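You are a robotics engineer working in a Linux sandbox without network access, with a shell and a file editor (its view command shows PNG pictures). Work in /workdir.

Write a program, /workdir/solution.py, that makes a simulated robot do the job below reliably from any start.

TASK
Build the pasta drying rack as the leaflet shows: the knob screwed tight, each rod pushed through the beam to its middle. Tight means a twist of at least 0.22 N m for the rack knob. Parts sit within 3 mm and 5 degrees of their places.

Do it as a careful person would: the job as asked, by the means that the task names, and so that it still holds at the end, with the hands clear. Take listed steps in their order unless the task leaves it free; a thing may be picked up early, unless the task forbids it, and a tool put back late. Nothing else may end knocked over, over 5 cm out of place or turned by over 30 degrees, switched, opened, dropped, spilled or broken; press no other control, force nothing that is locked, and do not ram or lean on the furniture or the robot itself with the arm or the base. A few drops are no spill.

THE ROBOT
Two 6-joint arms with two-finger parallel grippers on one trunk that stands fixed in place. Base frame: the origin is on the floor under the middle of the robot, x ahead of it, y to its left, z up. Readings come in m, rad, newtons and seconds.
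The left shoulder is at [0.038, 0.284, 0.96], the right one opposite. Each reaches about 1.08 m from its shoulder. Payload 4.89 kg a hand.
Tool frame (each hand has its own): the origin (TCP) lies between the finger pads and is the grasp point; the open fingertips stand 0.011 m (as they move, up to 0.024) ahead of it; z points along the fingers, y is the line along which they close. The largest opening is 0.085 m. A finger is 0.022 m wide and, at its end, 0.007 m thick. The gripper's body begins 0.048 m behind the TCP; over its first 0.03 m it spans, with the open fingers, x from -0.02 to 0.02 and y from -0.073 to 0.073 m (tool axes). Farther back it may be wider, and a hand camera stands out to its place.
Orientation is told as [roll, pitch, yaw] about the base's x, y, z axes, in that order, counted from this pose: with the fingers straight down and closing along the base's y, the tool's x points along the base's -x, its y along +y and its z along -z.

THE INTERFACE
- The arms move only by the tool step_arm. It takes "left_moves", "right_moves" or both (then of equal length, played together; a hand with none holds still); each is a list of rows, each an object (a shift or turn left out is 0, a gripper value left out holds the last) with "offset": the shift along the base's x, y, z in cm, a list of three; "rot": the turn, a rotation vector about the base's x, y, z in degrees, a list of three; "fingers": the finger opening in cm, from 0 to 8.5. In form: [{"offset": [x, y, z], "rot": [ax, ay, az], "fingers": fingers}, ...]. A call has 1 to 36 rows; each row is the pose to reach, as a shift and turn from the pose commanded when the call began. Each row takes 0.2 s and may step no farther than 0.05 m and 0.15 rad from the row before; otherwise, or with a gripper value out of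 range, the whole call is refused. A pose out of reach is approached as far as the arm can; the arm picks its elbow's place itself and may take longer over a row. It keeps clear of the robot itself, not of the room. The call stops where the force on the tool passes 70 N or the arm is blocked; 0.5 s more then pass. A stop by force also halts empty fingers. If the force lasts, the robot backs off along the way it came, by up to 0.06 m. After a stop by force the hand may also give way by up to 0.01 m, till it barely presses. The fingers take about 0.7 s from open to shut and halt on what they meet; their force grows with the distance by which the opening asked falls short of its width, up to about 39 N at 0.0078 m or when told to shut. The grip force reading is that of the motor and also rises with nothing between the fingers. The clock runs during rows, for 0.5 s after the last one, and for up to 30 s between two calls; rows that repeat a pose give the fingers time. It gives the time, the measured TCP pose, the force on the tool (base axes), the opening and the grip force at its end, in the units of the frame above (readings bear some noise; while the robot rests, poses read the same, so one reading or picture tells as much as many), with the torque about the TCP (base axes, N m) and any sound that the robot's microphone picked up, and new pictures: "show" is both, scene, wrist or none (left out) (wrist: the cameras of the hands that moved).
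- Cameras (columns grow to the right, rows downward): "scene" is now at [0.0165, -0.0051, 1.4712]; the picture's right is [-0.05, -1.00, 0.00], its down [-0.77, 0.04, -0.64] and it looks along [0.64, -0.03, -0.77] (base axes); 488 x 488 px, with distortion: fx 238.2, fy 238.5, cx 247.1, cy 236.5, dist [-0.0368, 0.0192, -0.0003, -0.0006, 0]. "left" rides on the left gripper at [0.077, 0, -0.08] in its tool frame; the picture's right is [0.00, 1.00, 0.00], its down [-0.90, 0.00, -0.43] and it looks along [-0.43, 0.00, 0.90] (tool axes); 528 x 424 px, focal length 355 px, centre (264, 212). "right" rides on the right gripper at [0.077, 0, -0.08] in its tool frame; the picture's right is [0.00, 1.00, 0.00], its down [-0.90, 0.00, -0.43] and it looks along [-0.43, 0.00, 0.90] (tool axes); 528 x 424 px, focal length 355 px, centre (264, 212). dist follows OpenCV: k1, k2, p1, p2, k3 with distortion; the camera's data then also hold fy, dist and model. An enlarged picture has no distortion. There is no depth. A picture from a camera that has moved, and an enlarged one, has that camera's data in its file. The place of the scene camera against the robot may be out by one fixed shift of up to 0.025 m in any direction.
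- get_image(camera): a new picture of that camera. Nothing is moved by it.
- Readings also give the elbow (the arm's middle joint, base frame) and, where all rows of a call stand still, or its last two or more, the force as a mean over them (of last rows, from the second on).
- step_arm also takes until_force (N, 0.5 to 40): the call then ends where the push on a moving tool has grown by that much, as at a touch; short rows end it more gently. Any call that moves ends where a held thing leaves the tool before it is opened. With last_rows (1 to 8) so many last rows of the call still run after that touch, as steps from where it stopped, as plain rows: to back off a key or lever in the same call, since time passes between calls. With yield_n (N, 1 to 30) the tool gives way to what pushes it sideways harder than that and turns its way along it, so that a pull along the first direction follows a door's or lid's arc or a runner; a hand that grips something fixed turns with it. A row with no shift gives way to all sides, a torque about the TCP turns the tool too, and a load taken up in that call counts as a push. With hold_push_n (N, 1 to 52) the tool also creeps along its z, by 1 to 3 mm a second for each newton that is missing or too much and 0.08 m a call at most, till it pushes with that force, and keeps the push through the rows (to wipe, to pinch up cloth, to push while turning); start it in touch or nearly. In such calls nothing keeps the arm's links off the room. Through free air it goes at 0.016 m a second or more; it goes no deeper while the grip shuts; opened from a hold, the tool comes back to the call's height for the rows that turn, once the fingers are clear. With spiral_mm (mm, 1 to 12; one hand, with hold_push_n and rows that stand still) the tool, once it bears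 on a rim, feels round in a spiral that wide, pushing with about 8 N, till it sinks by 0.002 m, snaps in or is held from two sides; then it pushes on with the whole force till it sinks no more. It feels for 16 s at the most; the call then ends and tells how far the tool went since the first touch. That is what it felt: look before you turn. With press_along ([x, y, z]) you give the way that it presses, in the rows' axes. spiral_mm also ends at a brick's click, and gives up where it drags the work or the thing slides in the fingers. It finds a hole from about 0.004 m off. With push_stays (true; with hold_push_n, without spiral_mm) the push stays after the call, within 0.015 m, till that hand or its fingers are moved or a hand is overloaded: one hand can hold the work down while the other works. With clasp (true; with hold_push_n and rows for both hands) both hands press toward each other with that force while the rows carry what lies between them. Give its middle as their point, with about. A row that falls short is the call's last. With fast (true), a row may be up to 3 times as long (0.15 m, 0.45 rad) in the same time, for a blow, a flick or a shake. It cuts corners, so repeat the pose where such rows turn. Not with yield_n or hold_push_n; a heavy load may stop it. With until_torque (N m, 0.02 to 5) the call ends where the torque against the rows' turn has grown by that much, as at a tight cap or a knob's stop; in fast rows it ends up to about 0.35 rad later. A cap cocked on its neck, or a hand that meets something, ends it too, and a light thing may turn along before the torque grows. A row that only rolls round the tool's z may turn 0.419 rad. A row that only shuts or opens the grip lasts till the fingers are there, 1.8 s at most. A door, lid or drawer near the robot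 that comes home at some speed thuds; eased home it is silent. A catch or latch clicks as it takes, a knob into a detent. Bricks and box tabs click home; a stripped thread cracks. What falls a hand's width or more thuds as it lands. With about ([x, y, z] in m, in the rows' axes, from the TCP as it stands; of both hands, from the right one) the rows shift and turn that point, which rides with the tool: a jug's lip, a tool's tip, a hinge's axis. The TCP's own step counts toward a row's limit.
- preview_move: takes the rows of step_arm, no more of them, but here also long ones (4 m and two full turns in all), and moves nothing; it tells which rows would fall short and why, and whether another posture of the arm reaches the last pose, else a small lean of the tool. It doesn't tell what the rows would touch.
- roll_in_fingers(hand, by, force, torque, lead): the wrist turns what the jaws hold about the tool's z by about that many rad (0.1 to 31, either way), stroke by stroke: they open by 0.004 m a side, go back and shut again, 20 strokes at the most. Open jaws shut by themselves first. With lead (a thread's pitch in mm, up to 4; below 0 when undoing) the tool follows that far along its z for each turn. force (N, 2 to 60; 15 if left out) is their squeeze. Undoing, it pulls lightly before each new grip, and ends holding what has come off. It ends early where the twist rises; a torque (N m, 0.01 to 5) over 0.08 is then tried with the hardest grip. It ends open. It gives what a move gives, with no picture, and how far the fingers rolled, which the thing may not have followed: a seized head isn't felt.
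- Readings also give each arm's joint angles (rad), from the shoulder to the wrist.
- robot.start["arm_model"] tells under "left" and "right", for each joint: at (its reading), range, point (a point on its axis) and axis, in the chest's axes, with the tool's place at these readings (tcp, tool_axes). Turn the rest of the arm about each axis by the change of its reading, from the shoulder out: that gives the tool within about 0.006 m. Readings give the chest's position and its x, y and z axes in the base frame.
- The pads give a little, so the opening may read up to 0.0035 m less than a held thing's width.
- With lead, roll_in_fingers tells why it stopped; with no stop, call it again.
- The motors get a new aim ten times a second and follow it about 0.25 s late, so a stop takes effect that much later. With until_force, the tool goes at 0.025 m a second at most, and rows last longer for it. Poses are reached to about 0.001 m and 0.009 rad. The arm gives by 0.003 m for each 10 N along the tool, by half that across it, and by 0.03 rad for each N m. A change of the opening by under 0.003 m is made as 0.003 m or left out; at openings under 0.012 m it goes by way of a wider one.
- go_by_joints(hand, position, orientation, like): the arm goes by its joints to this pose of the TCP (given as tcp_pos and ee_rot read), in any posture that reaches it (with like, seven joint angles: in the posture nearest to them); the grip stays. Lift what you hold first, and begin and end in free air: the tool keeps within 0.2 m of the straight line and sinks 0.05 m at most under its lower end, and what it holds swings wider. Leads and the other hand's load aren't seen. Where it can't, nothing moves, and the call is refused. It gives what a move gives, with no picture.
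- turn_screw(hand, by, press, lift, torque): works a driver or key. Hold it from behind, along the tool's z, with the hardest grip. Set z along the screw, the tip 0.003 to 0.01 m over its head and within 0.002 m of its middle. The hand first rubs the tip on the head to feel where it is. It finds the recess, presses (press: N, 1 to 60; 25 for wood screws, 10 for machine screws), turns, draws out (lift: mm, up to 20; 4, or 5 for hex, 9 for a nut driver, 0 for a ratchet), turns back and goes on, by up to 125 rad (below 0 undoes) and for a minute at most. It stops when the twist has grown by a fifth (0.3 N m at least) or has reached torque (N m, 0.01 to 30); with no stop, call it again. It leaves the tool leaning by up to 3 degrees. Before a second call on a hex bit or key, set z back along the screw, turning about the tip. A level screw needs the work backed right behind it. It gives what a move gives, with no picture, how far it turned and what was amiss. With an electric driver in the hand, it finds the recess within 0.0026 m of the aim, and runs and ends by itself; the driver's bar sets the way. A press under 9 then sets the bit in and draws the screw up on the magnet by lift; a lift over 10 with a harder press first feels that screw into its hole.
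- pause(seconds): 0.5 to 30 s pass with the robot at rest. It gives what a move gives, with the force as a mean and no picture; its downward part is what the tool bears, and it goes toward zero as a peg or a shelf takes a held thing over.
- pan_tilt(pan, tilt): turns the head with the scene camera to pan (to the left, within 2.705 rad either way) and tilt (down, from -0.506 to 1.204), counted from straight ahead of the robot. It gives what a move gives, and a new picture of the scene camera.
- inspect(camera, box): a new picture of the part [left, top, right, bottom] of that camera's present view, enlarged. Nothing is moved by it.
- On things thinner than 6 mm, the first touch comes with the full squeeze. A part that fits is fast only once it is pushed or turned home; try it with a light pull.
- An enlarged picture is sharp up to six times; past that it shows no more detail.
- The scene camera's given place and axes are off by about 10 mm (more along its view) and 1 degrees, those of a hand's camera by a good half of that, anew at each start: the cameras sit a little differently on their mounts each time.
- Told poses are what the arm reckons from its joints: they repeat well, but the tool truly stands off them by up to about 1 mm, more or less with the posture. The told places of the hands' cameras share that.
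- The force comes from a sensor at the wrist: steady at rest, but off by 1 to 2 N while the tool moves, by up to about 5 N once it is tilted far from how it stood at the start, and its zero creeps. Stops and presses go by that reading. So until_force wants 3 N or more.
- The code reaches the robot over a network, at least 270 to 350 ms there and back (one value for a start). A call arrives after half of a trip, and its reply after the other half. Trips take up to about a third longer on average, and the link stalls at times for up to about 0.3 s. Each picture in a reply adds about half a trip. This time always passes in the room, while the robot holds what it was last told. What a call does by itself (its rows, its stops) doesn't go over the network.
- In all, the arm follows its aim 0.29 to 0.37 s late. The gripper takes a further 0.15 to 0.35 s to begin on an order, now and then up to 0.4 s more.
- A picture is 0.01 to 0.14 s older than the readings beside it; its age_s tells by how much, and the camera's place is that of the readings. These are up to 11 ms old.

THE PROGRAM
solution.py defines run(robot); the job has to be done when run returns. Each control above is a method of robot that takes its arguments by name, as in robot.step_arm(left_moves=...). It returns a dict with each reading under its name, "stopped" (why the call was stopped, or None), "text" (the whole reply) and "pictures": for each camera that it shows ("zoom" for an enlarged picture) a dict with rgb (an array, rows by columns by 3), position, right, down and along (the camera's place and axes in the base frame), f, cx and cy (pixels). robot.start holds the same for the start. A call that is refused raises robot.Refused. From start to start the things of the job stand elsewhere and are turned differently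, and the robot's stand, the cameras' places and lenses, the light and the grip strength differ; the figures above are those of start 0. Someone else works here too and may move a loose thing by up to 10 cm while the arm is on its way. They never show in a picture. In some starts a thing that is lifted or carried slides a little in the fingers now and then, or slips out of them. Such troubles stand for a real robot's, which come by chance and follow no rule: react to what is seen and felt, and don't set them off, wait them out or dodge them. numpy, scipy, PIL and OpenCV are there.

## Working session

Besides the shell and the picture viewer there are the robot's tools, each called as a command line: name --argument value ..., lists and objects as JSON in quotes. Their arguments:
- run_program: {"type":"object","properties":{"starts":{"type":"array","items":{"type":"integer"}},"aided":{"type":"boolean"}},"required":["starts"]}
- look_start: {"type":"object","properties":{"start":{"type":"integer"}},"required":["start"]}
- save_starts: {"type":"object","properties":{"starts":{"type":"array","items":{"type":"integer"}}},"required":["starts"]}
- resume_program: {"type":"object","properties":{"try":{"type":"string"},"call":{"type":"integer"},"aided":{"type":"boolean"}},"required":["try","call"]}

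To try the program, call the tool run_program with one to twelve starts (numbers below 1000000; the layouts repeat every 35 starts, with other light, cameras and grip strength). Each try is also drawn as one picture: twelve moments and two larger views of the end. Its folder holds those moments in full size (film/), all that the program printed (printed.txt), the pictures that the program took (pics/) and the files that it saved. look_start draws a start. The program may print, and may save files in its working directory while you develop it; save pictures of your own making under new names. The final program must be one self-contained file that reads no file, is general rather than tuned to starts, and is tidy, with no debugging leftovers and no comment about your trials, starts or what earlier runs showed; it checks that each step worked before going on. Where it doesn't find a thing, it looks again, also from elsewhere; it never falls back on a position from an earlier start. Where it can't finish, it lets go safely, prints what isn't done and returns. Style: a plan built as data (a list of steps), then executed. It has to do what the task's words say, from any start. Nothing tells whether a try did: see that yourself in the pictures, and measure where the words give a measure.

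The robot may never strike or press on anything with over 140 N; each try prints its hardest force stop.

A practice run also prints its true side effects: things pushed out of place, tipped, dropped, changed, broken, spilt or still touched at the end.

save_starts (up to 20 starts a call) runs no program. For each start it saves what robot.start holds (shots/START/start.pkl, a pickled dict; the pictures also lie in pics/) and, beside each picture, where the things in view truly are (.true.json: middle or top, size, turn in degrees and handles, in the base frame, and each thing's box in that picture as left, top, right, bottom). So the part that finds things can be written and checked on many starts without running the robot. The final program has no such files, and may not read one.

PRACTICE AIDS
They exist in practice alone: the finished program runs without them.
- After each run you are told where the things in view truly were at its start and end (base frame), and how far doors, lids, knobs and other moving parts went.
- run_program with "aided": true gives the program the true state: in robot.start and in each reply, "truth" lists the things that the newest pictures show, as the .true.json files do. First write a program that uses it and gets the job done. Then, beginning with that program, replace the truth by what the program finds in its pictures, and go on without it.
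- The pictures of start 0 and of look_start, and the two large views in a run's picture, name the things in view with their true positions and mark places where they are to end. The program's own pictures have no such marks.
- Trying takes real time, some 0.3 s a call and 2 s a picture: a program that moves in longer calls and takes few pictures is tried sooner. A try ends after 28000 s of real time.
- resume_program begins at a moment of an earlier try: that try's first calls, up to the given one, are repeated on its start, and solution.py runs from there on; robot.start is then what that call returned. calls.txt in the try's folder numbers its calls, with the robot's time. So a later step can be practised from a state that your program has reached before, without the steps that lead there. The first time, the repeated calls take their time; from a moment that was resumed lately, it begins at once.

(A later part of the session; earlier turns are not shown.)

```bash
cd /workdir/dev; cat c_parts.py d_arm.py
```

```text
# ---------------------------------------------------------------- the parts
# Base, beam, spacer and knob count from the middle of their underside, the post from the middle of its foot
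# (x toward the stud), a rod from its middle (x along it).

PLATE_HALF, PLATE_TOP, BOSS_HALF, BOSS_TOP, SOCKET_HALF, SOCKET_FLOOR = 0.095, 0.020, 0.032, 0.036, 0.0124, 0.006
POST_HALF, POST_TOP, STUD_TOP, STUD_RADIUS = 0.012, 0.235, 0.277, 0.003
BEAM_HALF, BEAM_SIDE, BEAM_TOP, NOTCH_HALF, NOTCH_DEPTH = 0.14, 0.013, 0.030, 0.0123, 0.006
HOLES, HOLE_HEIGHT, HOLE_RADIUS, BORE_RADIUS = (0.04, -0.04, 0.08, -0.08, 0.12, -0.12), 0.017, 0.00535, 0.0035
SPACER_RADIUS, SPACER_TOP, SPACER_CHAMFER, SPACER_MOUTH = 0.0125, 0.009, 0.0005, 0.0043
KNOB_RADIUS, KNOB_TOP, KNOB_FLAT, KNOB_BAND, KNOB_NECK = 0.017, 0.027, 0.013, (0.010, 0.023), 0.012
ROD_RADIUS, ROD_HALF, BAND_HALF, ROD_CHAMFER, ROD_FLAT = 0.005, 0.1201, 0.013, 0.0025, 0.0034
RAIL, RAIL_HALF, RAIL_TOP, BOARD_END, BOARD_TOP = (0.062, 0.078), 0.125, 0.017, 0.121, 0.006


def base_outline(eye):
    return np.vstack([square(PLATE_HALF, PLATE_TOP, 0.005), square(BOSS_HALF, BOSS_TOP, 0.003),
                      square(SOCKET_HALF, BOSS_TOP, 0.0015)])


def post_outline(eye):
    body = box_edges((0, -POST_HALF, -POST_HALF), (POST_TOP, POST_HALF, POST_HALF), eye, 0.002)
    stud = flanks((POST_TOP + 0.002) * X, (STUD_TOP - 0.002) * X, STUD_RADIUS, eye, 0.0007)
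    core = block((0.001, -0.011, -0.011), (POST_TOP - 0.001, 0.011, 0.011))
    return np.vstack([body, stud[~hidden(stud[:, :3], eye, [core])]])


def beam_outline(eye):
    edges = box_edges((-BEAM_HALF, -BEAM_SIDE, 0), (BEAM_HALF, BEAM_SIDE, BEAM_TOP), eye, 0.003)
    out = [edges[(np.abs(edges[:, 0]) > NOTCH_HALF + 0.001) | (edges[:, 2] > NOTCH_DEPTH)]]
    if eye[2] - BEAM_TOP > 0.2 * norm(eye):
        out.append(circle((0, 0, BEAM_TOP), BORE_RADIUS, count=20))
    side = np.sign(eye[1]) * BEAM_SIDE
    for x in HOLES:
        if abs(eye[1]) - BEAM_SIDE > 0.3 * norm(eye - x * X):
            out.append(circle((x, side, HOLE_HEIGHT), HOLE_RADIUS, X, Z, 28))
    return np.vstack(out)


def spacer_outline(eye):
    faces = [circle(SPACER_TOP * Z, SPACER_RADIUS - SPACER_CHAMFER, count=48), circle(SPACER_TOP * Z, SPACER_MOUTH)]
    rims = [facing_arc(circle(z * Z, SPACER_RADIUS, count=48), z * Z, eye, 0.25)
            for z in (SPACER_CHAMFER, SPACER_TOP - SPACER_CHAMFER)]
    return np.vstack(faces + rims)


def knob_outline(eye):
    low, high = KNOB_BAND
    shoulder = circle((0, 0, high), KNOB_RADIUS, count=56)
    sight = eye - shoulder[:, :3]
    slope = shoulder[:, :3] * (1, 1, 0) / KNOB_RADIUS + Z
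    out = [circle((0, 0, KNOB_TOP), KNOB_FLAT, count=32), shoulder[np.sum(slope * sight, 1) > 0],
           facing_arc(circle((0, 0, low), KNOB_RADIUS, count=48), low * Z, eye, 0.2)]
    if norm(eye[:2]) > 0.4 * norm(eye):
        out.append(flanks(low * Z, high * Z, KNOB_RADIUS, eye, 0.001))
    return np.vstack(out)


def rod_outline(eye):
    end = ROD_HALF - ROD_CHAMFER
    out = [flanks(-end * X, end * X, ROD_RADIUS, eye, 0.004)]
    ring = circle((0, 0, 0), 1, Y, Z, 40)[:, :3]
    upper = ring @ eye - ROD_RADIUS > 0.4 * norm(eye[1:])
    for side in (1, -1):
        band, rim, flat = (circle(side * x * X, radius, Y, Z, 40)
                           for x, radius in ((BAND_HALF, ROD_RADIUS), (end, ROD_RADIUS), (ROD_HALF, ROD_FLAT)))
        sight = eye - flat[:, :3]
        chamfer = np.sum((ring * ROD_CHAMFER + side * (ROD_RADIUS - ROD_FLAT) * X) * sight, 1) > 0
        out += [band[upper], rim[upper & ~chamfer], flat[chamfer | (side * sight[:, 0] > 0.1 * norm(sight[0]))]]
    return np.vstack(out)


def rest_outline(eye):
    out = [line((side * x, -RAIL_HALF, RAIL_TOP), (side * x, RAIL_HALF, RAIL_TOP), 0.005) for side in (1, -1) for x in RAIL]
    for side in (1, -1):
        out.append(line((-RAIL[0], side * BOARD_END, BOARD_TOP), (RAIL[0], side * BOARD_END, BOARD_TOP), 0.005))
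        out += [line((s * RAIL[0], side * RAIL_HALF, RAIL_TOP), (s * RAIL[1], side * RAIL_HALF, RAIL_TOP)) for s in (1, -1)]
    return np.vstack(out)


def upright_block(half_x, half_y, bottom, top):
    return block((-half_x, -half_y, bottom), (half_x, half_y, top))


def lying_block(half, start, end):
    return block((start, -half, -half), (end, half, half))


@dataclass(eq=False)
class Kind:
    name: str
    outline: object
    blocks: list
    width: float    # between the fingers
    level: float    # of its own frame over the table
    period: float   # the degrees after which it looks the same; 0 if it is round


BASE = Kind("base", base_outline, [upright_block(PLATE_HALF, PLATE_HALF, 0, PLATE_TOP),
                                   upright_block(BOSS_HALF, BOSS_HALF, PLATE_TOP, BOSS_TOP)], 2 * BOSS_HALF, 0, 90)
POST = Kind("post", post_outline, [lying_block(POST_HALF, 0, POST_TOP), lying_block(STUD_RADIUS, POST_TOP, STUD_TOP)],
            2 * POST_HALF, POST_HALF, 360)
BEAM = Kind("beam", beam_outline, [upright_block(BEAM_HALF, BEAM_SIDE, 0, BEAM_TOP)], 2 * BEAM_SIDE, 0, 180)
SPACER = Kind("spacer ring", spacer_outline, [upright_block(0.012, 0.012, 0, SPACER_TOP)], 2 * SPACER_RADIUS, 0, 0)
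KNOB = Kind("knob", knob_outline, [upright_block(0.016, 0.016, 0, KNOB_TOP)], 2 * KNOB_RADIUS, 0, 0)
ROD = Kind("rod", rod_outline, [lying_block(ROD_RADIUS, -ROD_HALF, ROD_HALF)], 2 * ROD_RADIUS, ROD_RADIUS, 180)
REST = Kind("rod rest", rest_outline,
            [block((side * RAIL[0], -RAIL_HALF, 0), (side * RAIL[1], RAIL_HALF, RAIL_TOP)) for side in (1, -1)]
            + [block((-RAIL[0], side * 0.095, 0), (RAIL[0], side * 0.131, BOARD_TOP)) for side in (1, -1)], 0, 0, 180)


# ---------------------------------------------------------------- the gripper

OPEN = 0.085
PAD_HALF, PAD_LENGTH, PAD_THICK, PAD_CORNER, PAD_RUBBER = 0.011, 0.0376, 0.00667, 0.0048, 0.00157
NOMINAL_MOUNT = shift(0.077, 0, -0.0795) @ turn(Y, -25.45) @ turn(Z, 90)


def fingertip(opening):
    """How far the fingertips stand ahead of the TCP; they swing on an arc as they close."""
    return np.sqrt(0.05643 ** 2 - (opening / 2 - 0.00595) ** 2) - 0.0316


def pad_outline(opening):
    def outline(eye):
        out = []
        tip = fingertip(opening)
        corner = np.array([PAD_HALF - PAD_CORNER, 0, tip - PAD_CORNER])
        for side in (1, -1):
            def at(x, outward, back):
                return x, side * (opening / 2 + 0.00013 + outward), tip - back

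            crest = flanks(corner + Y * side * (opening / 2 + 0.001), corner + Y * side * (opening / 2 + 0.0065),
                           PAD_CORNER, eye, 0.0004)
            out += [crest[crest[:, 2] > corner[2]],
                    line(at(-PAD_HALF, 0, 0.006), at(-PAD_HALF, 0, 0.036), 0.001),
                    line(at(-0.006, 0, 0), at(0.006, 0, 0), 0.001),
                    line(at(-PAD_HALF, 0, PAD_LENGTH), at(-PAD_HALF, 0.0024, PAD_LENGTH), 0.0005),
                    line(at(PAD_HALF, 0.002, PAD_LENGTH), at(PAD_HALF, PAD_THICK, PAD_LENGTH), 0.0004),
                    line(at(PAD_HALF, PAD_THICK, 0.005), at(PAD_HALF, PAD_THICK, 0.036), 0.001),
                    line(at(PAD_HALF, PAD_RUBBER, 0.005), at(PAD_HALF, PAD_RUBBER, 0.036), 0.001)]
        return np.vstack(out)
    return outline


def finger_screens(opening):
    """Blocks that cover the fingers in a picture."""
    tip, inner = fingertip(opening), opening / 2 - 0.0006
    return [block((-x, side * inner, back), (x, side * (inner + thick), front)) for side in (1, -1)
            for x, thick, back, front in ((0.0118, 0.0085, -0.03, tip + 0.0008), (0.009, 0.018, -0.04, tip - 0.005),
                                          (0.021, 0.04, -0.07, tip - 0.036))]


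def hand_balls(opening):
    """Centres and radii of balls that fill the hand, in the tool frame."""
    tip, half = fingertip(opening), opening / 2
    balls = [(0, 0, -0.075, 0.027), (0, 0, -0.11, 0.042), (0, 0, -0.15, 0.042), (0, 0, -0.19, 0.046),
             (0, 0, -0.242, 0.062), (0.077, 0, -0.09, 0.03), (0.045, 0, -0.11, 0.025)]
    for side in (1, -1):
        balls += [(x, side * (half + 0.0035), tip - back, 0.0035) for x in (-0.007, 0, 0.007) for back in (0.004, 0.01)]
        balls += [(x, side * (half + 0.007), tip - 0.021, 0.007) for x in (-0.005, 0.005)]
        balls += [(0, side * (half + 0.011), tip - 0.04, 0.013), (0, side * (half / 2 + 0.032), -0.062, 0.021)]
    return np.array(balls)


def carried(frames, balls):
    """The balls at each of these poses."""
    centres = np.einsum("...ij,bj->...bi", frames[..., :3, :3], balls[:, :3]) + frames[..., None, :3, 3]
    return np.concatenate([centres, np.broadcast_to(balls[:, 3:], centres.shape[:-1] + (1,))], -1)


def clearance(balls, blocks):
    """The least distance between any of the balls and any of the blocks."""
    least = np.full(balls.shape[:-2], np.inf)
    for frame, half in blocks:
        out = np.abs((balls[..., :3] - frame[:3, 3]) @ frame[:3, :3]) - half
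        apart = norm(np.maximum(out, 0), axis=-1) + np.minimum(out.max(-1), 0) - balls[..., 3]
        least = np.minimum(least, apart.min(-1))
    return least


def fill(blocks, spacing=0.015):
    """Points (balls of no size) over the faces of the blocks."""
    out = []
    for frame, half in blocks:
        grid = np.stack(np.meshgrid(*[np.linspace(-h, h, 2 + int(2 * h / spacing)) for h in half]), -1).reshape(-1, 3)
        out.append(apply(frame, grid))
    return np.pad(np.vstack(out), ((0, 0), (0, 1)))


def sweep(view, outline, frame, candidates, blur, count):
    """Of the candidate moves of a pose, so many unlike ones that bring its outline nearest to edges in the view."""
    points, _, normals = visible_outline(view, outline, frame)
    if not len(points):
        return []
    image = np.log(20 + cv2.GaussianBlur(view.rgb, (0, 0), 1.2))
    dx, dy = (cv2.Sobel(image, cv2.CV_32F, *way) / 8 for way in ((1, 0), (0, 1)))
    angles = np.arange(8) * np.pi / 8
    maps = np.stack([cv2.GaussianBlur(np.minimum(norm(dx * float(np.cos(a)) + dy * float(np.sin(a)), axis=2), 0.05),
                                      (0, 0), blur) for a in angles])
    which = np.round(np.arctan2(normals[:, 1], normals[:, 0]) / np.pi * 8).astype(int) % 8
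    local = inv(view.camera) @ frame @ candidates
    seen = np.einsum("cij,pj->cpi", local[:, :3, :3], points) + local[:, None, :3, 3]
    pixels = np.round(view.centre + view.f * seen[..., :2] / np.maximum(seen[..., 2:], 1e-3)).astype(int)
    inside = view.holds(pixels, 0)
    pixels *= inside[..., None]
    merits, chosen = np.sum(maps[which, pixels[..., 1], pixels[..., 0]] * inside, 1), []
    for _ in range(count):
        best = merits.argmax()
        chosen.append(frame @ candidates[best])
        merits[np.mean(np.abs(np.sum((pixels - pixels[best]) * normals, -1)), 1) < 1.5 * blur] = -1
    return chosen


def lattice(*ranges):
    """Poses on a grid: for each of x, y, z (m) and the turns about them (degrees) a half range and a step."""
    ranges = list(ranges) + [None] * (6 - len(ranges))
    axes = [np.zeros(1) if r is None else np.arange(-round(r[0] / r[1]), round(r[0] / r[1]) + 1) * r[1] for r in ranges]
    grid = np.stack(np.meshgrid(*axes), -1).reshape(-1, 6)
    out = np.tile(np.eye(4), (len(grid), 1, 1))
    out[:, :3, 3], out[:, :3, :3] = grid[:, :3], Rotation.from_rotvec(np.radians(grid[:, 3:])).as_matrix()
    return out


def track(outline, views, guess, freedom, reach, moves, carriers=None):
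    """Like fit, but where the outline isn't clearly at the guess, it is also sought at these moves of it."""
    def merit(fitted):
        return (fitted.support + fitted.weakest) * min(1, fitted.count / max(1, 0.85 * fits[0].count))

    fits = [fit(outline, views, guess, freedom, reach, carriers)]
    if fits[0].quality < CLEAR:
        carrier = carriers[0] if carriers else np.eye(4)
        blur = np.clip(0.0007 * pixels_per_metre(views[0], outline, carrier @ guess), 1.5, 10)
        starts = [inv(carrier) @ start for start in sweep(views[0], outline, carrier @ guess, moves, blur, 8)]
        fits += [fit(outline, views, start, freedom, reach, carriers) for start in starts]
        fits.append(fit(outline, views, max(fits, key=merit).pose, freedom, reach / 2, carriers))
    return max(fits, key=merit)


def find_mount(shots):
    """The camera's pose on the hand, from pictures of the empty fingers: (picture, opening) pairs."""
    views = [View(picture, NOMINAL_MOUNT) for picture, _ in shots]
    outlines = [pad_outline(opening) for _, opening in shots]
    (tool,) = sweep(views[0], lambda eye: outlines[0](eye)[::2], np.eye(4), lattice(*[(0.024, 0.0015)] * 3), 2.0, 1)
    fitted = fit(outlines[0], views[:1], tool, (0.01, 0.01, 0.01, 1, 1, 1), 0.002)
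    fitted = fit(outlines, views, fitted.pose, (0.01, 0.01, 0.01, 1, 1, 1), 0.0007)
    return inv(fitted.pose) @ NOMINAL_MOUNT, fitted.support


PINCH = shift(z=0.015)   # where the pads bear on a thing, in the tool's frame


def find_grip(kind, grip, views):
    """How a held thing has moved from this pose in the tool's frame: it may slide between the pads or swing about them."""
    def sought(swing):
        return track(moved(kind.outline, grip), views, PINCH @ turn(Y, swing) @ inv(PINCH), (0.002, 0.0003, 0.002, 0.3, 2, 0.3),
                     0.002, lattice((0.012, 0.0015), None, (0.012, 0.0015), None, (12, 1.5)), [view.tool for view in views])

    best = first = sought(0)
    for swing in (18, -18, 36, -36, 54, -54, 72, -72, 90, -90):
        if best.quality > CLEAR:
            break
        other = sought(swing)
        if other.quality > max(best.quality, first.quality + 0.1) and other.count > 30:
            best = other
    return best


# ---------------------------------------------------------------- the arms

def spun(vectors, axis, angles):
    """Vectors turned about an axis, each by its angle."""
    cos, sin = np.cos(angles)[..., None], np.sin(angles)[..., None]
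    return vectors * cos + np.cross(axis, vectors) * sin + axis * (vectors @ axis)[..., None] * (1 - cos)


def angle_about(axis, a, b):
    return np.arctan2(np.cross(a, b) @ axis, np.sum(a * b, -1) - (a @ axis) * (b @ axis))


class Arm:
    """The joints of one arm: from angles to poses, and back in the posture in which it starts."""

    def __init__(self, model, chest):
        self.joints = [k for k, axis in enumerate(model["axis"]) if norm(axis) > 0.5]
        self.zero, limits, points, axes = (np.array(model[key])[self.joints] for key in ("at", "range", "point", "axis"))
        self.low, self.high = (limits + (0.04, -0.04)).T
        self.low[2], self.low[4], self.high[4] = 0.17, 0.27, np.pi - 0.27
        self.points, self.axes = points + chest, axes / norm(axes, axis=1)[:, None]
        self.tool = pose(model["tcp"] + np.array(chest), np.array(model["tool_axes"]).T)
        p, a = self.points, self.axes
        self.wrist = p[5] + (p[4] - p[5]) @ a[5] * a[5]
        links = [(2, p[2], p[3], 8), (3, p[3], p[4] + 0.1 * (p[4] - p[3]), 3), (4, p[4], self.wrist, 3)]
        self.links = [(k, np.pad(np.linspace(start, end, count), ((0, 0), (0, 1)), constant_values=0.058))
                      for k, start, end, count in links]

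    def follow(self, angles):
        """The tool's poses at these rows of joint angles, and balls that fill the forearm and the wrist."""
        frames = [np.eye(4)]
        for point, axis, change in zip(self.points, self.axes, (angles - self.zero).T):
            joint = np.tile(np.eye(4), (len(angles), 1, 1))
            joint[:, :3, :3] = Rotation.from_rotvec(change[:, None] * axis).as_matrix()
            joint[:, :3, 3] = point - joint[:, :3, :3] @ point
            frames.append(frames[-1] @ joint)
        return frames[-1] @ self.tool, np.concatenate([carried(frames[k + 1], balls) for k, balls in self.links], 1)

    def solve(self, tools):
        """Joint angles for each of the tool's poses, and whether the arm reaches it."""
        p, a = self.points, self.axes
        up, across = a[0], a[1]
        change = np.asarray(tools) @ inv(self.tool)
        wrist = change[:, :3, :3] @ self.wrist + change[:, :3, 3] - p[0]
        aside = across @ (self.wrist - p[0]) / norm(np.cross(wrist, up), axis=1)
        side = np.sign(angle_about(up, self.wrist - p[0], across))
        first = angle_about(up, across, wrist) + side * np.arccos(np.clip(aside, -1, 1))
        wrist, last_axis, mark = (spun(v, up, -first) for v in (wrist, change[:, :3, :3] @ a[5], change[:, :3, :3] @ a[4]))
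        pitch = angle_about(across, a[4], np.cross(across, last_axis) * np.sign(np.cross(across, a[5]) @ a[4]))
        span = wrist + p[0] - spun(self.wrist - p[3], across, pitch) - p[1]
        upper, fore, span = (v - (v @ across)[..., None] * across for v in (p[2] - p[1], p[3] - p[2], span))
        cos = (np.sum(span ** 2, 1) - upper @ upper - fore @ fore) / (2 * norm(upper) * norm(fore))
        bend = angle_about(across, upper, fore)
        third = np.sign(bend) * np.arccos(np.clip(cos, -1, 1)) - bend
        second = angle_about(across, upper + spun(fore, across, third), span)
        fifth = angle_about(a[4], a[5], spun(last_axis, across, -pitch))
        sixth = angle_about(a[5], a[4], spun(spun(mark, across, -pitch), a[4], -fifth))
        turns = [first, second, third * (a[2] @ across), (pitch - second - third) * (a[3] @ across), fifth, sixth]
        angles = self.low + (self.zero + np.stack(turns, 1) - self.low) % (2 * np.pi)
        return angles, np.all(angles <= self.high, 1) & (np.abs(cos) < 1)


def find_route(start, goal, free):
    """Joint angles from start to goal, by way of places in between where the straight way isn't free."""
    if free(start, goal):
        return [start, goal]
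    chance = np.random.default_rng(0)
    trees = [[start]], [[goal]]
    for attempt in range(500):
        spread = (0.1 + attempt / 400) * np.array([0.6, 0.8, 1.2, 1.2, 0.6, 0.8])
        via = start + chance.uniform(-0.1, 1.1) * (goal - start) + chance.normal(size=6) * spread
        if not free(via, via):
            continue
        links = []
        for tree in trees:
            nearest = sorted(tree, key=lambda way: norm(way[-1] - via) + 0.2 * len(way))[:4]
            links.append(next((way + [via] for way in nearest if free(way[-1], via)), None))
        if all(links):
            way, short = links[0] + links[1][-2::-1], [0]
            while short[-1] < len(way) - 1:
                short.append(next(k for k in range(len(way) - 1, short[-1], -1)
                                  if k == short[-1] + 1 or free(way[short[-1]], way[k])))
            return [way[k] for k in short]
        for tree, link in zip(trees, links):
            if link:
                tree.append(link)
    return None
```

```bash
cd /workdir/dev; cat e_hand.py f_find.py
```

```text
class Trouble(Exception):
    """Something didn't go as it should."""


@dataclass(eq=False)
class Thing:
    kind: Kind
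    pose: np.ndarray

    def blocks(self, grow=0.0):
        return placed(self.pose, self.kind.blocks, grow)


def camera_pose(picture):
    axes = np.array([picture["right"], picture["down"], picture["along"]]).T
    return pose(picture["position"], Rotation.from_matrix(axes).as_matrix())


def steps_between(a, b, step):
    distance, angle = gap(a, b)
    count = int(max(distance / step, angle / min(6.0, 300 * step))) + 1
    return [between(a, b, (k + 1) / count) for k in range(count)]


class Hand:
    """One arm with its gripper and camera. Its poses count as the camera's told place has them."""

    def __init__(self, robot, readings, side):
        self.robot, self.readings, self.side = robot, readings, side
        self.arm = Arm(readings["arm_model"][side], readings["chest position"])
        self.lens, self.mount, self.offset, self.aim = None, NOMINAL_MOUNT, np.eye(4), self.told
        self.held = None      # the kind of thing in the fingers
        self.grip = None      # its pose in the tool's frame
        self.home = None      # the place that it was taken from
        self.way_out = None   # the pose to draw back to from close work
        self.steadying = False   # it holds the post of the rack
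        self.in_vain = []     # poses at which it failed to take a thing

    def call(self, control, **arguments):
        reply = getattr(self.robot, control)(**arguments)
        self.readings.update(reply)
        return reply

    def read(self, name):
        return np.array(self.readings[f"{self.side}_{name}"])

    @property
    def told(self):
        return pose(self.read("tcp_pos"), Rotation.from_euler("xyz", self.read("ee_rot")).as_matrix()) @ DOWN

    @property
    def tool(self):
        return self.told @ self.offset

    @property
    def target(self):
        return self.aim @ self.offset

    @property
    def opening(self):
        return float(np.clip(self.read("opening"), 0, OPEN))

    @property
    def angles(self):
        return self.read("joint angles")[self.arm.joints]

    def load(self, tool, grow=0.0):
        """The blocks of the held thing, with the tool at this pose."""
        return placed(tool @ self.grip, self.held.blocks, grow) if self.held else []

    def blocks(self, angles):
        """Blocks round this arm, for the other one to keep away from."""
        (tool,), (balls,) = self.arm.follow(angles[None])
        hand = [block((-0.045, -0.045, -0.25), (0.1, 0.045, -0.07)), block((-0.02, -0.075, -0.08), (0.02, 0.075, 0.024))]
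        return [Block(pose(ball[:3]), np.full(3, 0.055)) for ball in balls] + placed(tool, hand)

    def room(self, angles, opening, blocks, load=()):
        """How far the arm, the hand and its load keep from the blocks at each row of joint angles."""
        tools, arm = self.arm.follow(angles)
        hand = carried(tools, np.vstack([hand_balls(opening), *load]))
        apart = norm(hand[:, 5:, None, :3] - arm[:, None, :8, :3], axis=-1) - hand[:, 5:, None, 3]
        return np.minimum(clearance(np.concatenate([arm, hand], 1), blocks), apart.min((1, 2)) - 0.04)

    def effort(self, tools, opening, blocks, margin=0.002):
        """How awkward each of these poses is for the arm; endless where it lacks the reach or the room."""
        angles, _ = self.arm.solve(tools)
        slack = np.minimum(angles - self.arm.low, self.arm.high - angles).min(1)
        good = slack > 0.15
        if good.any():
            good[good] = self.room(angles[good], opening, blocks) > margin
        return np.where(good, 0.3 * np.abs(angles[:, 5]) + 2 * np.maximum(0.5 - slack, 0), np.inf)

    def play(self, tools, opening=None, **options):
        """Takes the tool through these poses, a row each. Returns why it stopped short, if it did."""
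        for first in range(0, len(tools), 26):
            way = [tool @ inv(self.offset) for tool in tools[first:first + 26]]
            rows = [{"offset": (100 * (to[:3, 3] - self.aim[:3, 3])).tolist(),
                     "rot": np.degrees(rotvec(to @ inv(self.aim))).tolist()} for to in way]
            if opening is not None:
                rows[0]["fingers"] = 100 * opening
            stopped = self.call("step_arm", **{f"{self.side}_moves": rows}, **options)["stopped"]
            if stopped:
                fine = [p for a, b in zip([self.aim] + way, way) for p in steps_between(a, b, 0.0002)]
                self.aim = min(fine, key=lambda p: norm(p[:3, 3] - self.read("tcp_pos")))
            else:
                self.aim = way[-1]
            distance, angle = gap(self.aim, self.told)
            if distance > 0.012 or angle > 4:
                self.aim, stopped = self.told, stopped or "fell short"
            self.check_load()
            if stopped:
                return stopped
        return None

    def straight(self, goal, step=0.02, rest=0, **options):
        """Goes straight to a pose, or from each to the next of several."""
        way = [self.target, *np.reshape(goal, (-1, 4, 4))]
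        return self.play([p for a, b in zip(way, way[1:]) for p in steps_between(a, b, step)] + way[-1:] * rest, **options)

    def glide(self, goal, step=0.02, rest=0, opening=None):
        """The same through free air."""
        stopped = self.straight(goal, step, rest, opening=opening)
        if stopped:
            raise Trouble(f"the {self.side} hand was stopped: {stopped}")

    def travel(self, goal, blocks, opening=None):
        """Goes to a pose by a way that keeps clear of the blocks."""
        (end,), (reached,) = self.arm.solve([goal])
        if not reached:
            raise Trouble(f"the {self.side} arm doesn't reach there")
        load = fill(self.load(np.eye(4)), 0.025) if self.held else ()
        widest = max(self.opening, opening or 0)
        start = self.angles
        least = self.room(np.array([start, end]), widest, blocks, load) - 0.002
        if least[1] < -0.005:
            raise Trouble(f"there is no room for the {self.side} hand")

        def spaced(a, b):
            return np.linspace(a, b, 2 + int(norm(b - a) / 0.02))

        def free(a, b):
            angles = spaced(a, b)
            needed = np.minimum(least[0] + 0.05 * norm(angles - start, axis=1), least[1] + 0.05 * norm(angles - end, axis=1))
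            return (np.all((angles >= np.minimum(self.arm.low, start)) & (angles <= np.maximum(self.arm.high, start)))
                    and np.all(self.room(angles, widest, blocks, load) > np.minimum(needed, 0.03)))

        way = find_route(start, end, free)
        if way is None:
            raise Trouble(f"the {self.side} arm finds no way")
        rows = []
        for a, b in zip(way, way[1:]):
            tools = self.arm.follow(spaced(a, b))[0]
            spans = np.array([gap(p, q) for p, q in zip(tools, tools[1:])]) / (0.035, 6.0)
            count = int(spans.max() * len(spans)) + 1
            rows += [*self.arm.follow(np.linspace(a, b, count + 1)[1:])[0], tools[-1]]
        self.way_out = None
        stopped = self.play(rows[:-2] + [goal] * 3, opening)
        self.aim = self.told
        if stopped:
            raise Trouble(f"the {self.side} arm was stopped on its way: {stopped}")

    def settle(self, goal, point, way):
        """Comes up to the goal along this way, and again with a better aim till this point of the tool is on its line."""
        for _ in range(4):
            self.play(steps_between(self.target, pose(-0.007 * way) @ goal, 0.02) + [pose(-0.0035 * way) @ goal, goal, goal])
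            miss = apply(goal, point) - apply(self.tool, point)
            miss -= (miss @ way) * way
            if not 0.0003 < norm(miss) < 0.005:
                break
            self.aim = pose(-0.9 * miss) @ self.aim

    def set_fingers(self, opening):
        self.call("step_arm", **{f"{self.side}_moves": [{"fingers": 100 * opening}]})

    def check_load(self):
        if self.held and self.opening < self.held.width - 0.006:
            name, self.held = self.held.name, None
            raise Trouble(f"the {name} slipped out of the fingers")

    def let_go(self, opening):
        """Opens the fingers and draws them back."""
        self.held, self.steadying, self.way_out = None, False, self.target @ shift(z=-0.06)
        self.set_fingers(opening)
        self.glide(self.way_out)

    def picture(self, box=None):
        if box is None:
            return self.call("get_image", camera=self.side)["pictures"][self.side]
        return self.call("inspect", camera=self.side, box=[int(b) for b in box])["pictures"]["zoom"]

    def calibrate(self):
        """Finds how the camera sits on the hand, from pictures of the empty fingers."""
        shots = []
        for opening, close_up in ((0.06, False), (0.04, True), (0.025, True), (OPEN, False)):
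            self.call("step_arm", **{f"{self.side}_moves": [{"fingers": 100 * opening}] * 7})
            if not shots:
                self.lens = self.picture()
            height, width = self.lens["rgb"].shape[:2]
            box = (width / 4, height / 2, 3 * width / 4, height) if close_up else None
            shots.append((self.picture(box) if shots else self.lens, self.opening))
        self.mount, support = find_mount(shots)
        return support > PLAUSIBLE

    def look(self, blocks=None):
        """A view from the hand's camera; if blocks are given, enlarged to just hold them."""
        box = None
        if blocks:
            whole = View(self.lens, self.tool @ self.mount)
            pixels = np.clip(whole.pixels(fill(blocks, 0.05)[:, :3]), 0, whole.size)
            share = np.clip(np.max((pixels.max(0) - pixels.min(0) + 12) / whole.size), 0.2, 1)
            corner = np.clip((pixels.max(0) + pixels.min(0) - share * whole.size) / 2, 0, (1 - share) * whole.size)
            box = np.r_[corner, corner + share * whole.size] if share < 0.9 else None
        picture = self.picture(box)
        tool = camera_pose(picture) @ inv(NOMINAL_MOUNT)
        self.offset = inv(self.told) @ tool
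        return View(picture, tool @ self.mount, tool, placed(tool, finger_screens(self.opening)))

    def regard(self, *views):
        """Measures how the held thing sits in the fingers."""
        fitted = find_grip(self.held, self.grip, views or [self.look(self.load(self.tool, 0.006))])
        if fitted.quality > PLAUSIBLE:
            self.grip = fitted.pose @ self.grip
        return fitted.quality > PLAUSIBLE


# ---------------------------------------------------------------- finding things on the table

CELL = 0.003
GRID = np.stack(np.meshgrid(np.arange(0.45, 1.16, CELL), np.arange(-0.75, 0.75, CELL), indexing="ij"), -1)


def corners(blocks):
    return fill(blocks, 1.0)[:, :3]


def plan_view(views, height):
    """How green each cell of the table's plan is at this height, most of all in the nearest view; NaN if unseen."""
    points = np.dstack([GRID, np.full(GRID.shape[:2], height)])
    total, weights = np.zeros((2, *GRID.shape[:2]))
    for view in views:
        red, green, blue = np.moveaxis(view.smooth, -1, 0)
        image = np.clip((green - np.maximum(red, blue)) / (green + red + 10), -0.01, 0.06)
        for screen in view.screens:
            box = corners([screen])
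            if apply(inv(view.camera), box)[:, 2].min() > 0.005:
                cv2.fillConvexPoly(image, cv2.convexHull(np.round(view.pixels(box)).astype(np.int32)), np.nan)
        seen = cv2.remap(image, view.pixels(points).astype(np.float32), None, cv2.INTER_LINEAR, borderValue=np.nan)
        weight = np.isfinite(seen) * norm(points - view.camera[:3, 3], axis=2) ** -12
        total, weights = total + weight * np.nan_to_num(seen), weights + weight
    return (total / np.where(weights > 0, weights, np.nan)).astype(np.float32)


def table_edges(views, top):
    """The lines (normal and offset) that bound the green table top."""
    green = plan_view(views, top)
    patches = cv2.connectedComponents(cv2.erode((green > 0.015).astype(np.uint8), np.ones((3, 3))))[1]
    sure = np.bincount(patches[green > 0.04], minlength=patches.max() + 1)
    sure[0] = 0
    return ConvexHull(GRID[(sure > 0.15 * sure.max())[patches]]).equations


def stencil(kind, yaw):
    """Weights that answer to the thing's footprint with bare table all round it."""
    half = int(norm(corners(kind.blocks)[:, :2], axis=1).max() / CELL) + 6
    cells = np.stack(np.meshgrid(*[CELL * np.arange(-half, half + 1)] * 2, indexing="ij"), -1) @ turn(Z, yaw)[:2, :2]
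    if kind.period:
        out = np.min([np.max(np.abs(cells - b.frame[:2, 3]) - b.half[:2], -1) for b in kind.blocks], 0)
    else:
        out = norm(cells, axis=-1) - kind.width / 2
    inside, around = np.clip(0.5 - out / CELL, 0, 1), np.clip(2 - np.abs(out - 0.009) / CELL, 0, 1)
    return (inside / inside.sum() - around / around.sum()).astype(np.float32) / 2


def likely_places(kind, views, level, edges, count):
    """The poses at which the plan view looks most like the thing, and how much."""
    height = level + kind.blocks[0].frame[2, 3] + 0.7 * kind.blocks[0].half[2]
    solid = np.nan_to_num(1 - 2 * np.clip(plan_view(views, height) / 0.05, 0, 1))
    on_table = np.max(GRID @ edges[:, :2].T + edges[:, 2], -1) < -0.015
    solid *= on_table
    yaws = np.arange(0, kind.period or 1, 2.5 if kind is ROD else 4)
    answers = np.stack([cv2.filter2D(solid, -1, stencil(kind, yaw), borderType=cv2.BORDER_CONSTANT) for yaw in yaws])
    best = answers.max(0) * on_table
    for _ in range(count):
        cell = np.unravel_index(best.argmax(), best.shape)
        at = pose((*GRID[cell], level)) @ turn(Z, yaws[answers[:, cell[0], cell[1]].argmax()])
        yield at, best[cell]
        local = (GRID - GRID[cell]) @ at[:2, :2]
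        best[np.all(np.abs(local) < np.maximum(0.7 * kind.blocks[0].half[:2], 0.015), -1)] = 0


def find(kind, views, top, edges, known, count):
    """Up to so many things of this kind that the views show beside the known ones."""
    screens = [b for thing in known if not (kind is ROD and thing.kind is REST) for b in thing.blocks(0.005)]
    views = [view.behind(screens) for view in views]
    freedom = (0.01, 0.01, 0.01 if kind in (BASE, ROD) else 0, 0, 0, 3 if kind.period else 0)
    ends = [np.eye(4)] + [shift(x=POST_TOP) @ turn(Z, 180)] * (kind is POST)
    level = top + (ROD_RADIUS + RAIL_TOP) / 2 if kind is ROD else top + kind.level
    candidates = []
    for at, likeness in likely_places(kind, views, level, edges, count + 3):
        view = max(views, key=lambda v: len(visible_outline(v, kind.outline, at)[0]) ** 2 / norm((v.camera - at)[:3, 3]))
        fitted = max((fit(kind.outline, [view], at @ end, freedom, 0.007) for end in ends),
                     key=lambda f: (f.support - 0.5) * f.count)
        levels = top + np.array([ROD_RADIUS, RAIL_TOP] if kind is ROD else [kind.level])
        if kind is not BASE:
            fitted.pose[2, 3] = min(levels, key=lambda z: abs(z - fitted.pose[2, 3]))
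        if likeness > 0.4 and fitted.support > PLAUSIBLE:
            candidates.append((likeness * fitted.support, Thing(kind, fitted.pose)))
    found = []
    for _, thing in sorted(candidates, key=lambda entry: -entry[0]):
        frame, half = thing.blocks()[0]
        axis = carried(frame, np.linspace(-1, 1, 21)[:, None] * (half[0], 0, 0, 0))
        if np.mean(clearance(axis[:, None], [b for other in known + found for b in other.blocks()]) < 0.003) < 0.4:
            found.append(thing)
    return found[:count]
```

```bash
cd /workdir/dev; cat g_bench.py
```

```text
# ---------------------------------------------------------------- the rack, and how its parts are held

@dataclass(eq=False)
class Seat:
    """A part's place in the rack. The rack's frame lies on top of the post, x along the beam."""
    kind: Kind
    pose: np.ndarray
    side: str = "left"   # the hand that brings the part
    entry: float = 0.0   # how far over its place the part meets the socket or the stud
    hover: float = 0.0   # how far over that it is aimed
    rest: float = 0.0    # how far over its place it comes to rest
    drop: float = 0.002  # from how far over that it may be let go

    def blocks(self, rack, grow=0.0):
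        return placed(rack @ self.pose, self.kind.blocks, grow)


STUD, DECK = STUD_TOP - POST_TOP, BEAM_TOP - NOTCH_DEPTH
BASE_SEAT = Seat(BASE, shift(z=-POST_TOP - SOCKET_FLOOR))
POST_SEAT = Seat(POST, shift(z=-POST_TOP) @ turn(Y, -90), entry=BOSS_TOP - SOCKET_FLOOR, hover=0.012)
BEAM_SEAT = Seat(BEAM, shift(z=-NOTCH_DEPTH), entry=STUD + NOTCH_DEPTH, hover=0.008)
SPACER_SEAT = Seat(SPACER, shift(z=DECK) @ turn(Z, 30), entry=STUD - DECK, hover=0.015, drop=0.012)
KNOB_SEAT = Seat(KNOB, shift(z=DECK + SPACER_TOP) @ turn(Z, 30), entry=STUD - DECK - SPACER_TOP, hover=0.015, rest=0.006)
ROD_SEATS = [Seat(ROD, shift(x, 0, HOLE_HEIGHT - NOTCH_DEPTH) @ turn(Z, 90), "right") for x in HOLES]
SEATS = [BASE_SEAT, POST_SEAT, BEAM_SEAT, SPACER_SEAT, KNOB_SEAT, *ROD_SEATS]

HOVER, LIFT, SIDE_STEP = 0.08, 0.06, 0.05
SAG = 0.06   # room under a carried rod, in case that it droops
STAND_OFF = 0.042   # how near to the beam's middle the fingers come with a rod
TOP_VIEW = hand_pose((-0.04, 0, 0.14), 0, -20)   # of the left hand on the rack
ROD_VIEW = hand_pose((-0.089, 0, 0.126), 0, -25)   # of the right hand on a rod in its seat
STEADY_HOLD = hand_pose((0, 0, -0.1), 0, -80)   # of the left hand on the post, under the beam
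ROD_WAY = [(-0.08, 0.11), (-0.16, 0.06), (-0.16, -0.009), (-0.143, -0.009)]   # along and over the hole's axis


def before(seat):
    return SEATS[:SEATS.index(seat)]


def rack_outline(seats):
    """The edges near the top of the post, with these parts in their seats."""
    def crown_outline(eye):
        out = []
        for seat in seats:
            edges = moved(seat.kind.outline, seat.pose)(eye)
            others = [b for other in seats if other is not seat for b in other.blocks(np.eye(4), -0.0002)]
            out.append(edges[(edges[:, 2] > -0.03) & ~hidden(edges[:, :3], eye, others)])
        return np.vstack(out)
    return crown_outline


def stations(seat, rack, tool):
    """The poses that the tool, at this pose on the part, passes on its way into the seat and out again."""
    home = rack @ seat.pose @ tool
    if seat.kind is ROD:
        *way, home = [rack @ seat.pose @ shift(x, 0, z) @ tool for x, z in ROD_WAY + [(-STAND_OFF, 0)]]
    else:
        way = [shift(z=seat.entry + seat.hover) @ home @ shift(y=side * SIDE_STEP) for side in (1, -1)]
    return np.array(way + [home, home @ shift(z=-LIFT)])


Grasp = namedtuple("Grasp", "tool opening cost")


def grasps(kind, point, fingers, leans, yaws=(0,)):
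    """Poses of the tool in a part's frame. fingers: how low their tips reach and their opening, from roomy to tight."""
    out = []
    for (rank, (floor, opening)), lean, yaw in product(enumerate(fingers), leans, yaws):
        tool = hand_pose(point, yaw, lean)
        balls = carried(tool, hand_balls(kind.width))
        tool = tool @ shift(z=(np.min(balls[:, 2] - balls[:, 3]) - floor) / -tool[2, 2])
        out.append(Grasp(tool, opening, 2 * rank + abs(lean) / 25))
    return out


LEANS = (0, -15, -28, 15, 30, 45)
ROLLS = {ROD: range(-40, 41, 10), POST: (0, 25, -25), BEAM: (0, 18, -18, 28, -28)}
FINGERS = {BASE: [(0.0225, OPEN)], POST: [(-0.009, 0.045), (-0.003, 0.033)], BEAM: [(0.008, 0.045), (0.013, 0.034)],
           SPACER: [(0.001, 0.04), (0.001, 0.033)], KNOB: [(0.006, 0.05), (0.009, 0.042)],
           ROD: [(-0.0138, 0.028), (-0.009, 0.024), (-0.004, 0.02)]}
TO_CARRY = {BASE: grasps(BASE, 0.028 * Z, FINGERS[BASE], LEANS[:-1]),
            POST: grasps(POST, 0.12 * X, FINGERS[POST], LEANS, (0, 180)),
            BEAM: grasps(BEAM, 0.02 * Z, FINGERS[BEAM], LEANS),
            SPACER: grasps(SPACER, 0.004 * Z, FINGERS[SPACER], LEANS),
            KNOB: grasps(KNOB, 0.016 * Z, FINGERS[KNOB], LEANS),
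            ROD: grasps(ROD, 0 * X, FINGERS[ROD][-1:], LEANS)}
TO_BUILD = {POST: grasps(POST, 0.08 * X, FINGERS[POST][:1], (45,)),
            BEAM: grasps(BEAM, 0.02 * Z, FINGERS[BEAM], (0, -10)),
            SPACER: grasps(SPACER, 0.004 * Z, FINGERS[SPACER], (0, -15)),
            KNOB: grasps(KNOB, 0.016 * Z, FINGERS[KNOB], (0,)),
            ROD: grasps(ROD, 0 * X, FINGERS[ROD], (-32,))}


def spins(kind):
    """The turns under which a lying part can be taken, and what speaks against each.

    A long part that lies far off is taken with the hand leaning sideways; a square one then tips up as the fingers shut.
    """
    middle, half = kind.blocks[0]
    turns, costs = [], []
    for yaw, roll in product(np.arange(0, 360, kind.period or 15), ROLLS.get(kind, [0])):
        tipped = np.abs(turn(X, roll)[2, :3]) @ half - half[2] if kind is not ROD else 0
        turns.append(shift(z=tipped) @ turn(Z, yaw) @ middle @ turn(X, roll) @ inv(middle))
        costs.append(abs(roll) / (25 if kind is ROD else 5))
    return np.array(turns), np.array(costs)


# ---------------------------------------------------------------- the work place

PARKS = {"left": hand_pose((0.5, 0.55, 1.1)), "right": hand_pose((0.5, -0.55, 1.1))}
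FIRST_GUESS_OF_TOP = 0.74
FAR = 1.02   # nothing is put down beyond this, where the leaflet and other things stand


class Bench:
    """The two hands, and what is known of the table and the things on it."""

    def __init__(self, robot):
        readings = dict(robot.start)
        self.hands = {side: Hand(robot, readings, side) for side in PARKS}
        self.top, self.edges, self.back = FIRST_GUESS_OF_TOP, None, FAR + 0.04
        self.loose, self.built, self.rack = [], [], None

    def lying(self, kind):
        return [thing for thing in self.loose if thing.kind is kind]

    def place(self, seat):
        return self.rack @ seat.pose

    def furniture(self):
        return [block((0.5, -1.2, 0.6), (1.5, 1.2, self.top - 0.004)), block((self.back, -1.2, 0.6), (1.5, 1.2, 1.3)),
                block((0.6, 0.7, 0.6), (1.5, 1.2, 1.0)), block((0.6, -0.8, 0.6), (1.5, -1.2, 1.0))]

    def blocks(self, without=None, grow=0.0):
        """The blocks of all loose and built parts but this one."""
        return ([b for thing in self.loose if thing is not without for b in thing.blocks(grow)]
                + [b for seat in self.built if seat is not without for b in seat.blocks(self.rack, grow)])

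    def surroundings(self, thing):
        """What a hand has to keep clear of at a loose thing."""
        return self.furniture() + self.blocks(thing)

    def steadying_arm(self, rack):
        left = self.hands["left"]
        return left.blocks(left.arm.solve([rack @ STEADY_HOLD])[0][0])

    def surroundings_at(self, seat, thing, berth=0.015):
        """The same by the time that this seat's turn has come."""
        gone = {other.kind for other in before(seat) if other not in self.built} - {ROD}
        others = [b for other in self.loose if other is not thing and other.kind not in gone for b in other.blocks()]
        rack = [b for other in before(seat) for b in other.blocks(self.rack, berth * (other is not BASE_SEAT))]
        return self.furniture() + others + rack + (self.steadying_arm(self.rack) if seat.kind is ROD else [])

    def clutter(self):
        """Blocks that cover all places where a part may be, for as long as these aren't known."""
        return [block((0.5, -1.2, 0.6), (1.5, 1.2, self.top + 0.05))] + (BEAM_SEAT.blocks(self.rack) if self.built else [])

    def go(self, side, tool, opening=None, avoid=()):
        """Brings a hand to a pose, with the other one out of the way."""
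        (other,) = PARKS.keys() - {side}
        if not self.hands[other].steadying:
            self.park(other)
        self.travel(side, tool, opening, avoid)
        return self.hands[side]

    def travel(self, side, tool, opening=None, avoid=()):
        hand, (other,) = self.hands[side], [hand for hand in self.hands.values() if hand.side != side]
        if hand.steadying:
            hand.let_go(0.06)
        table = block((0.5, -1.2, 0.6), (1.5, 1.2, self.top))
        hand.travel(tool, [table, *self.furniture(), *self.blocks(), *other.blocks(other.angles), *avoid], opening)

    def park(self, side):
        if gap(self.hands[side].tool, PARKS[side])[0] > 0.02:
            self.travel(side, PARKS[side], OPEN)

    def inside(self, points):
        """How far each set of points keeps within the table's edges."""
        return -np.max(points[..., :2] @ self.edges[:, :2].T + self.edges[:, 2], (-1, -2))

    def take_stock(self, views):
        """Finds the base and all loose things in the views. Returns the names of those that are missing."""
        first = self.edges is None
        self.edges = table_edges(views, self.top)
        upper = [Thing(seat.kind, self.place(seat)) for seat in self.built[1:]]
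        self.loose, missing = [], []
        for kind in (BASE, REST, BEAM, POST, ROD, KNOB, SPACER):
            wanted = 1 if kind in (BASE, REST) else sum(seat.kind is kind for seat in SEATS if seat not in self.built)
            found = find(kind, views, self.top, self.edges, upper + self.loose, wanted) if wanted else []
            if kind is BASE and found:
                self.top = found[0].pose[2, 3] = found[0].pose[2, 3] if first else self.top
            for thing in found:
                self.back = max(self.back, corners(thing.blocks())[:, 0].max() + 0.03)
            self.loose += found
            missing += [kind.name] * (len(found) < wanted and kind is not REST)
        if self.built:
            for base in self.lying(BASE):
                self.loose.remove(base)
                distance, angle = gap(self.rack_on(base.pose), self.rack)
                if distance > 0.006 or angle > 3:
                    self.rack = self.rack_on(base.pose)
        return missing

    def rack_on(self, base):
        """The rack's frame over a base at this pose, turned as nearly as can be like the present one."""
        return min(base @ spins(BASE)[0] @ inv(BASE_SEAT.pose), key=lambda rack: gap(rack, self.rack)[1])


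# ---------------------------------------------------------------- planning

Pick = namedtuple("Pick", "cost side thing spin grasp goal")


def efforts(hand, places, grasp, blocks):
    """For each of a part's poses: how awkward it is to take the part or to leave it there."""
    tools = places @ grasp.tool
    out = hand.effort(tools, grasp.opening, blocks)
    for further, opening in ((tools @ shift(z=-HOVER), OPEN), (shift(z=LIFT) @ tools, grasp.opening)):
        good = np.isfinite(out)
        if good.any():
            out[good] = np.maximum(out[good], hand.effort(further[good], opening, blocks))
    return out


def plan_take(bench, side, thing, grasp, blocks):
    turns, costs = spins(thing.kind)
    costs = costs + grasp.cost + efforts(bench.hands[side], thing.pose @ turns, grasp, blocks)
    for tool in bench.hands[side].in_vain:
        costs += 5 * (norm((thing.pose @ turns @ grasp.tool - tool) * (0.02, 0.02, 0.02, 1), axis=(1, 2)) < 0.005)
    return Pick(costs.min(), side, thing, turns[costs.argmin()], grasp, None)


def cheapest(picks):
    return min((pick for pick in picks if np.isfinite(pick.cost)), key=lambda pick: pick.cost, default=None)


def serves(bench, seat, rack, tool, opening):
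    """Does the seat's hand, at this pose on its part, get it into a rack that stands there?"""
    blocks = bench.furniture() + [b for other in before(seat) for b in other.blocks(rack, -0.003)]
    return np.isfinite(bench.hands[seat.side].effort(stations(seat, rack, tool), opening, blocks, 0)).all()


def grasps_into(bench, seat, rack):
    return [grasp for grasp in TO_BUILD[seat.kind] if serves(bench, seat, rack, grasp.tool, grasp.opening)]


def workable(bench, rack):
    """Do the hands reach all that there is to do on a rack that stands there?"""
    holds = rack @ np.array([TOP_VIEW, STEADY_HOLD @ shift(z=-HOVER), STEADY_HOLD])
    return (np.isfinite(bench.hands["left"].effort(holds, OPEN, bench.furniture())).all()
            and all(grasps_into(bench, seat, rack) for seat in SEATS[1:]))


def plan_fetch(bench, seat):
    """The best way to take a part for this seat from where it lies, or None."""
    usable = grasps_into(bench, seat, bench.rack)
    return cheapest(plan_take(bench, seat.side, thing, grasp, bench.surroundings_at(seat, thing))
                    for thing in bench.lying(seat.kind) for grasp in usable)


def free_spots(bench, kind, without, near):
    """Poses at which such a thing lies clear of all else and of the rack's site, and what speaks against each."""
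    middle = kind.blocks[0].frame[0, 3] * X
    grid = lattice((0.21, 0.03), (0.6, 0.03), None, None, None, (180, 15 if kind.period else 30))
    spots = shift(0.8, 0, bench.top + kind.level) @ grid @ pose(-middle)
    ends = carried(spots, fill(kind.blocks, 1.0))
    inside = np.where(ends[..., 0].max(1) < FAR, bench.inside(ends), 0)
    spots, inside = spots[inside > 0.025], inside[inside > 0.025]
    site = BASE_SEAT.blocks(bench.rack) if kind is not BASE else []
    apart = clearance(carried(spots, fill(kind.blocks, 0.03)), bench.blocks(without) + site)
    away = norm((spots @ pose(middle))[:, :2, 3] - near[:2], axis=1)
    costs = 40 * np.maximum(0.06 - apart, 0) + 30 * np.maximum(0.06 - inside, 0) + 5 * away
    return spots[apart > 0.03], costs[apart > 0.03]


def plan_put(hand, grasp, goals, costs, blocks):
    """The cost of the best of these goals for a thing that is held so, and that goal."""
    order = np.argsort(costs)[:np.count_nonzero(np.isfinite(costs))]
    if not len(order):
        return np.inf, None
    order = np.unique(order[(np.linspace(0, 1, 300) ** 2 * (len(order) - 1)).round().astype(int)])
    costs = costs[order] + efforts(hand, goals[order], grasp, blocks)
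    return costs.min(), goals[order][costs.argmin()] if np.isfinite(costs.min()) else None


def plan_carry(bench, thing, goals, costs):
    """The best way to bring a thing to one of the goals, or None."""
    blocks = bench.surroundings(thing) + [b for seat in bench.built[1:] for b in seat.blocks(bench.rack, 0.015)]
    takes = [plan_take(bench, side, thing, grasp, blocks) for side in bench.hands for grasp in TO_CARRY[thing.kind]]
    best = None
    for take in sorted(takes, key=lambda pick: pick.cost):
        if np.isfinite(take.cost) and (best is None or take.cost + costs.min() < best.cost):
            cost, goal = plan_put(bench.hands[take.side], take.grasp, goals, costs, blocks)
            best = cheapest([take._replace(cost=take.cost + cost, goal=goal), *filter(None, [best])])
    return best


def plan_handy(bench, thing):
    """A way to lay a part where its hand can take it for the rack; failing that, toward the middle of the table."""
    seat = next(seat for seat in SEATS if seat.kind is thing.kind and seat not in bench.built)
    spots, costs = free_spots(bench, thing.kind, thing, thing.blocks()[0].frame[:3, 3])
    for grasp in grasps_into(bench, seat, bench.rack)[:1] if len(spots) else []:
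        handy = costs + efforts(bench.hands[seat.side], spots, grasp, bench.surroundings_at(seat, thing, 0.05))
        pick = plan_carry(bench, thing, spots, handy)
        if pick:
            return pick
    spots, costs = free_spots(bench, thing.kind, thing, bench.rack[:3, 3])
    costs[norm((spots - thing.pose)[:, :3, 3], axis=1) < 0.05] = np.inf
    return plan_carry(bench, thing, spots, costs) if len(spots) else None


def plan_rehouse(bench, thing):
    """A way to make a part handy or, where the fingers don't get at it, to move one of its neighbours."""
    neighbours = [other for other in bench.loose if other is not thing and other.kind not in (BASE, REST)
                  and clearance(fill(other.blocks()), thing.blocks()) < 0.03]
    return next(filter(None, (plan_handy(bench, part) for part in [thing] + neighbours)), None)
```

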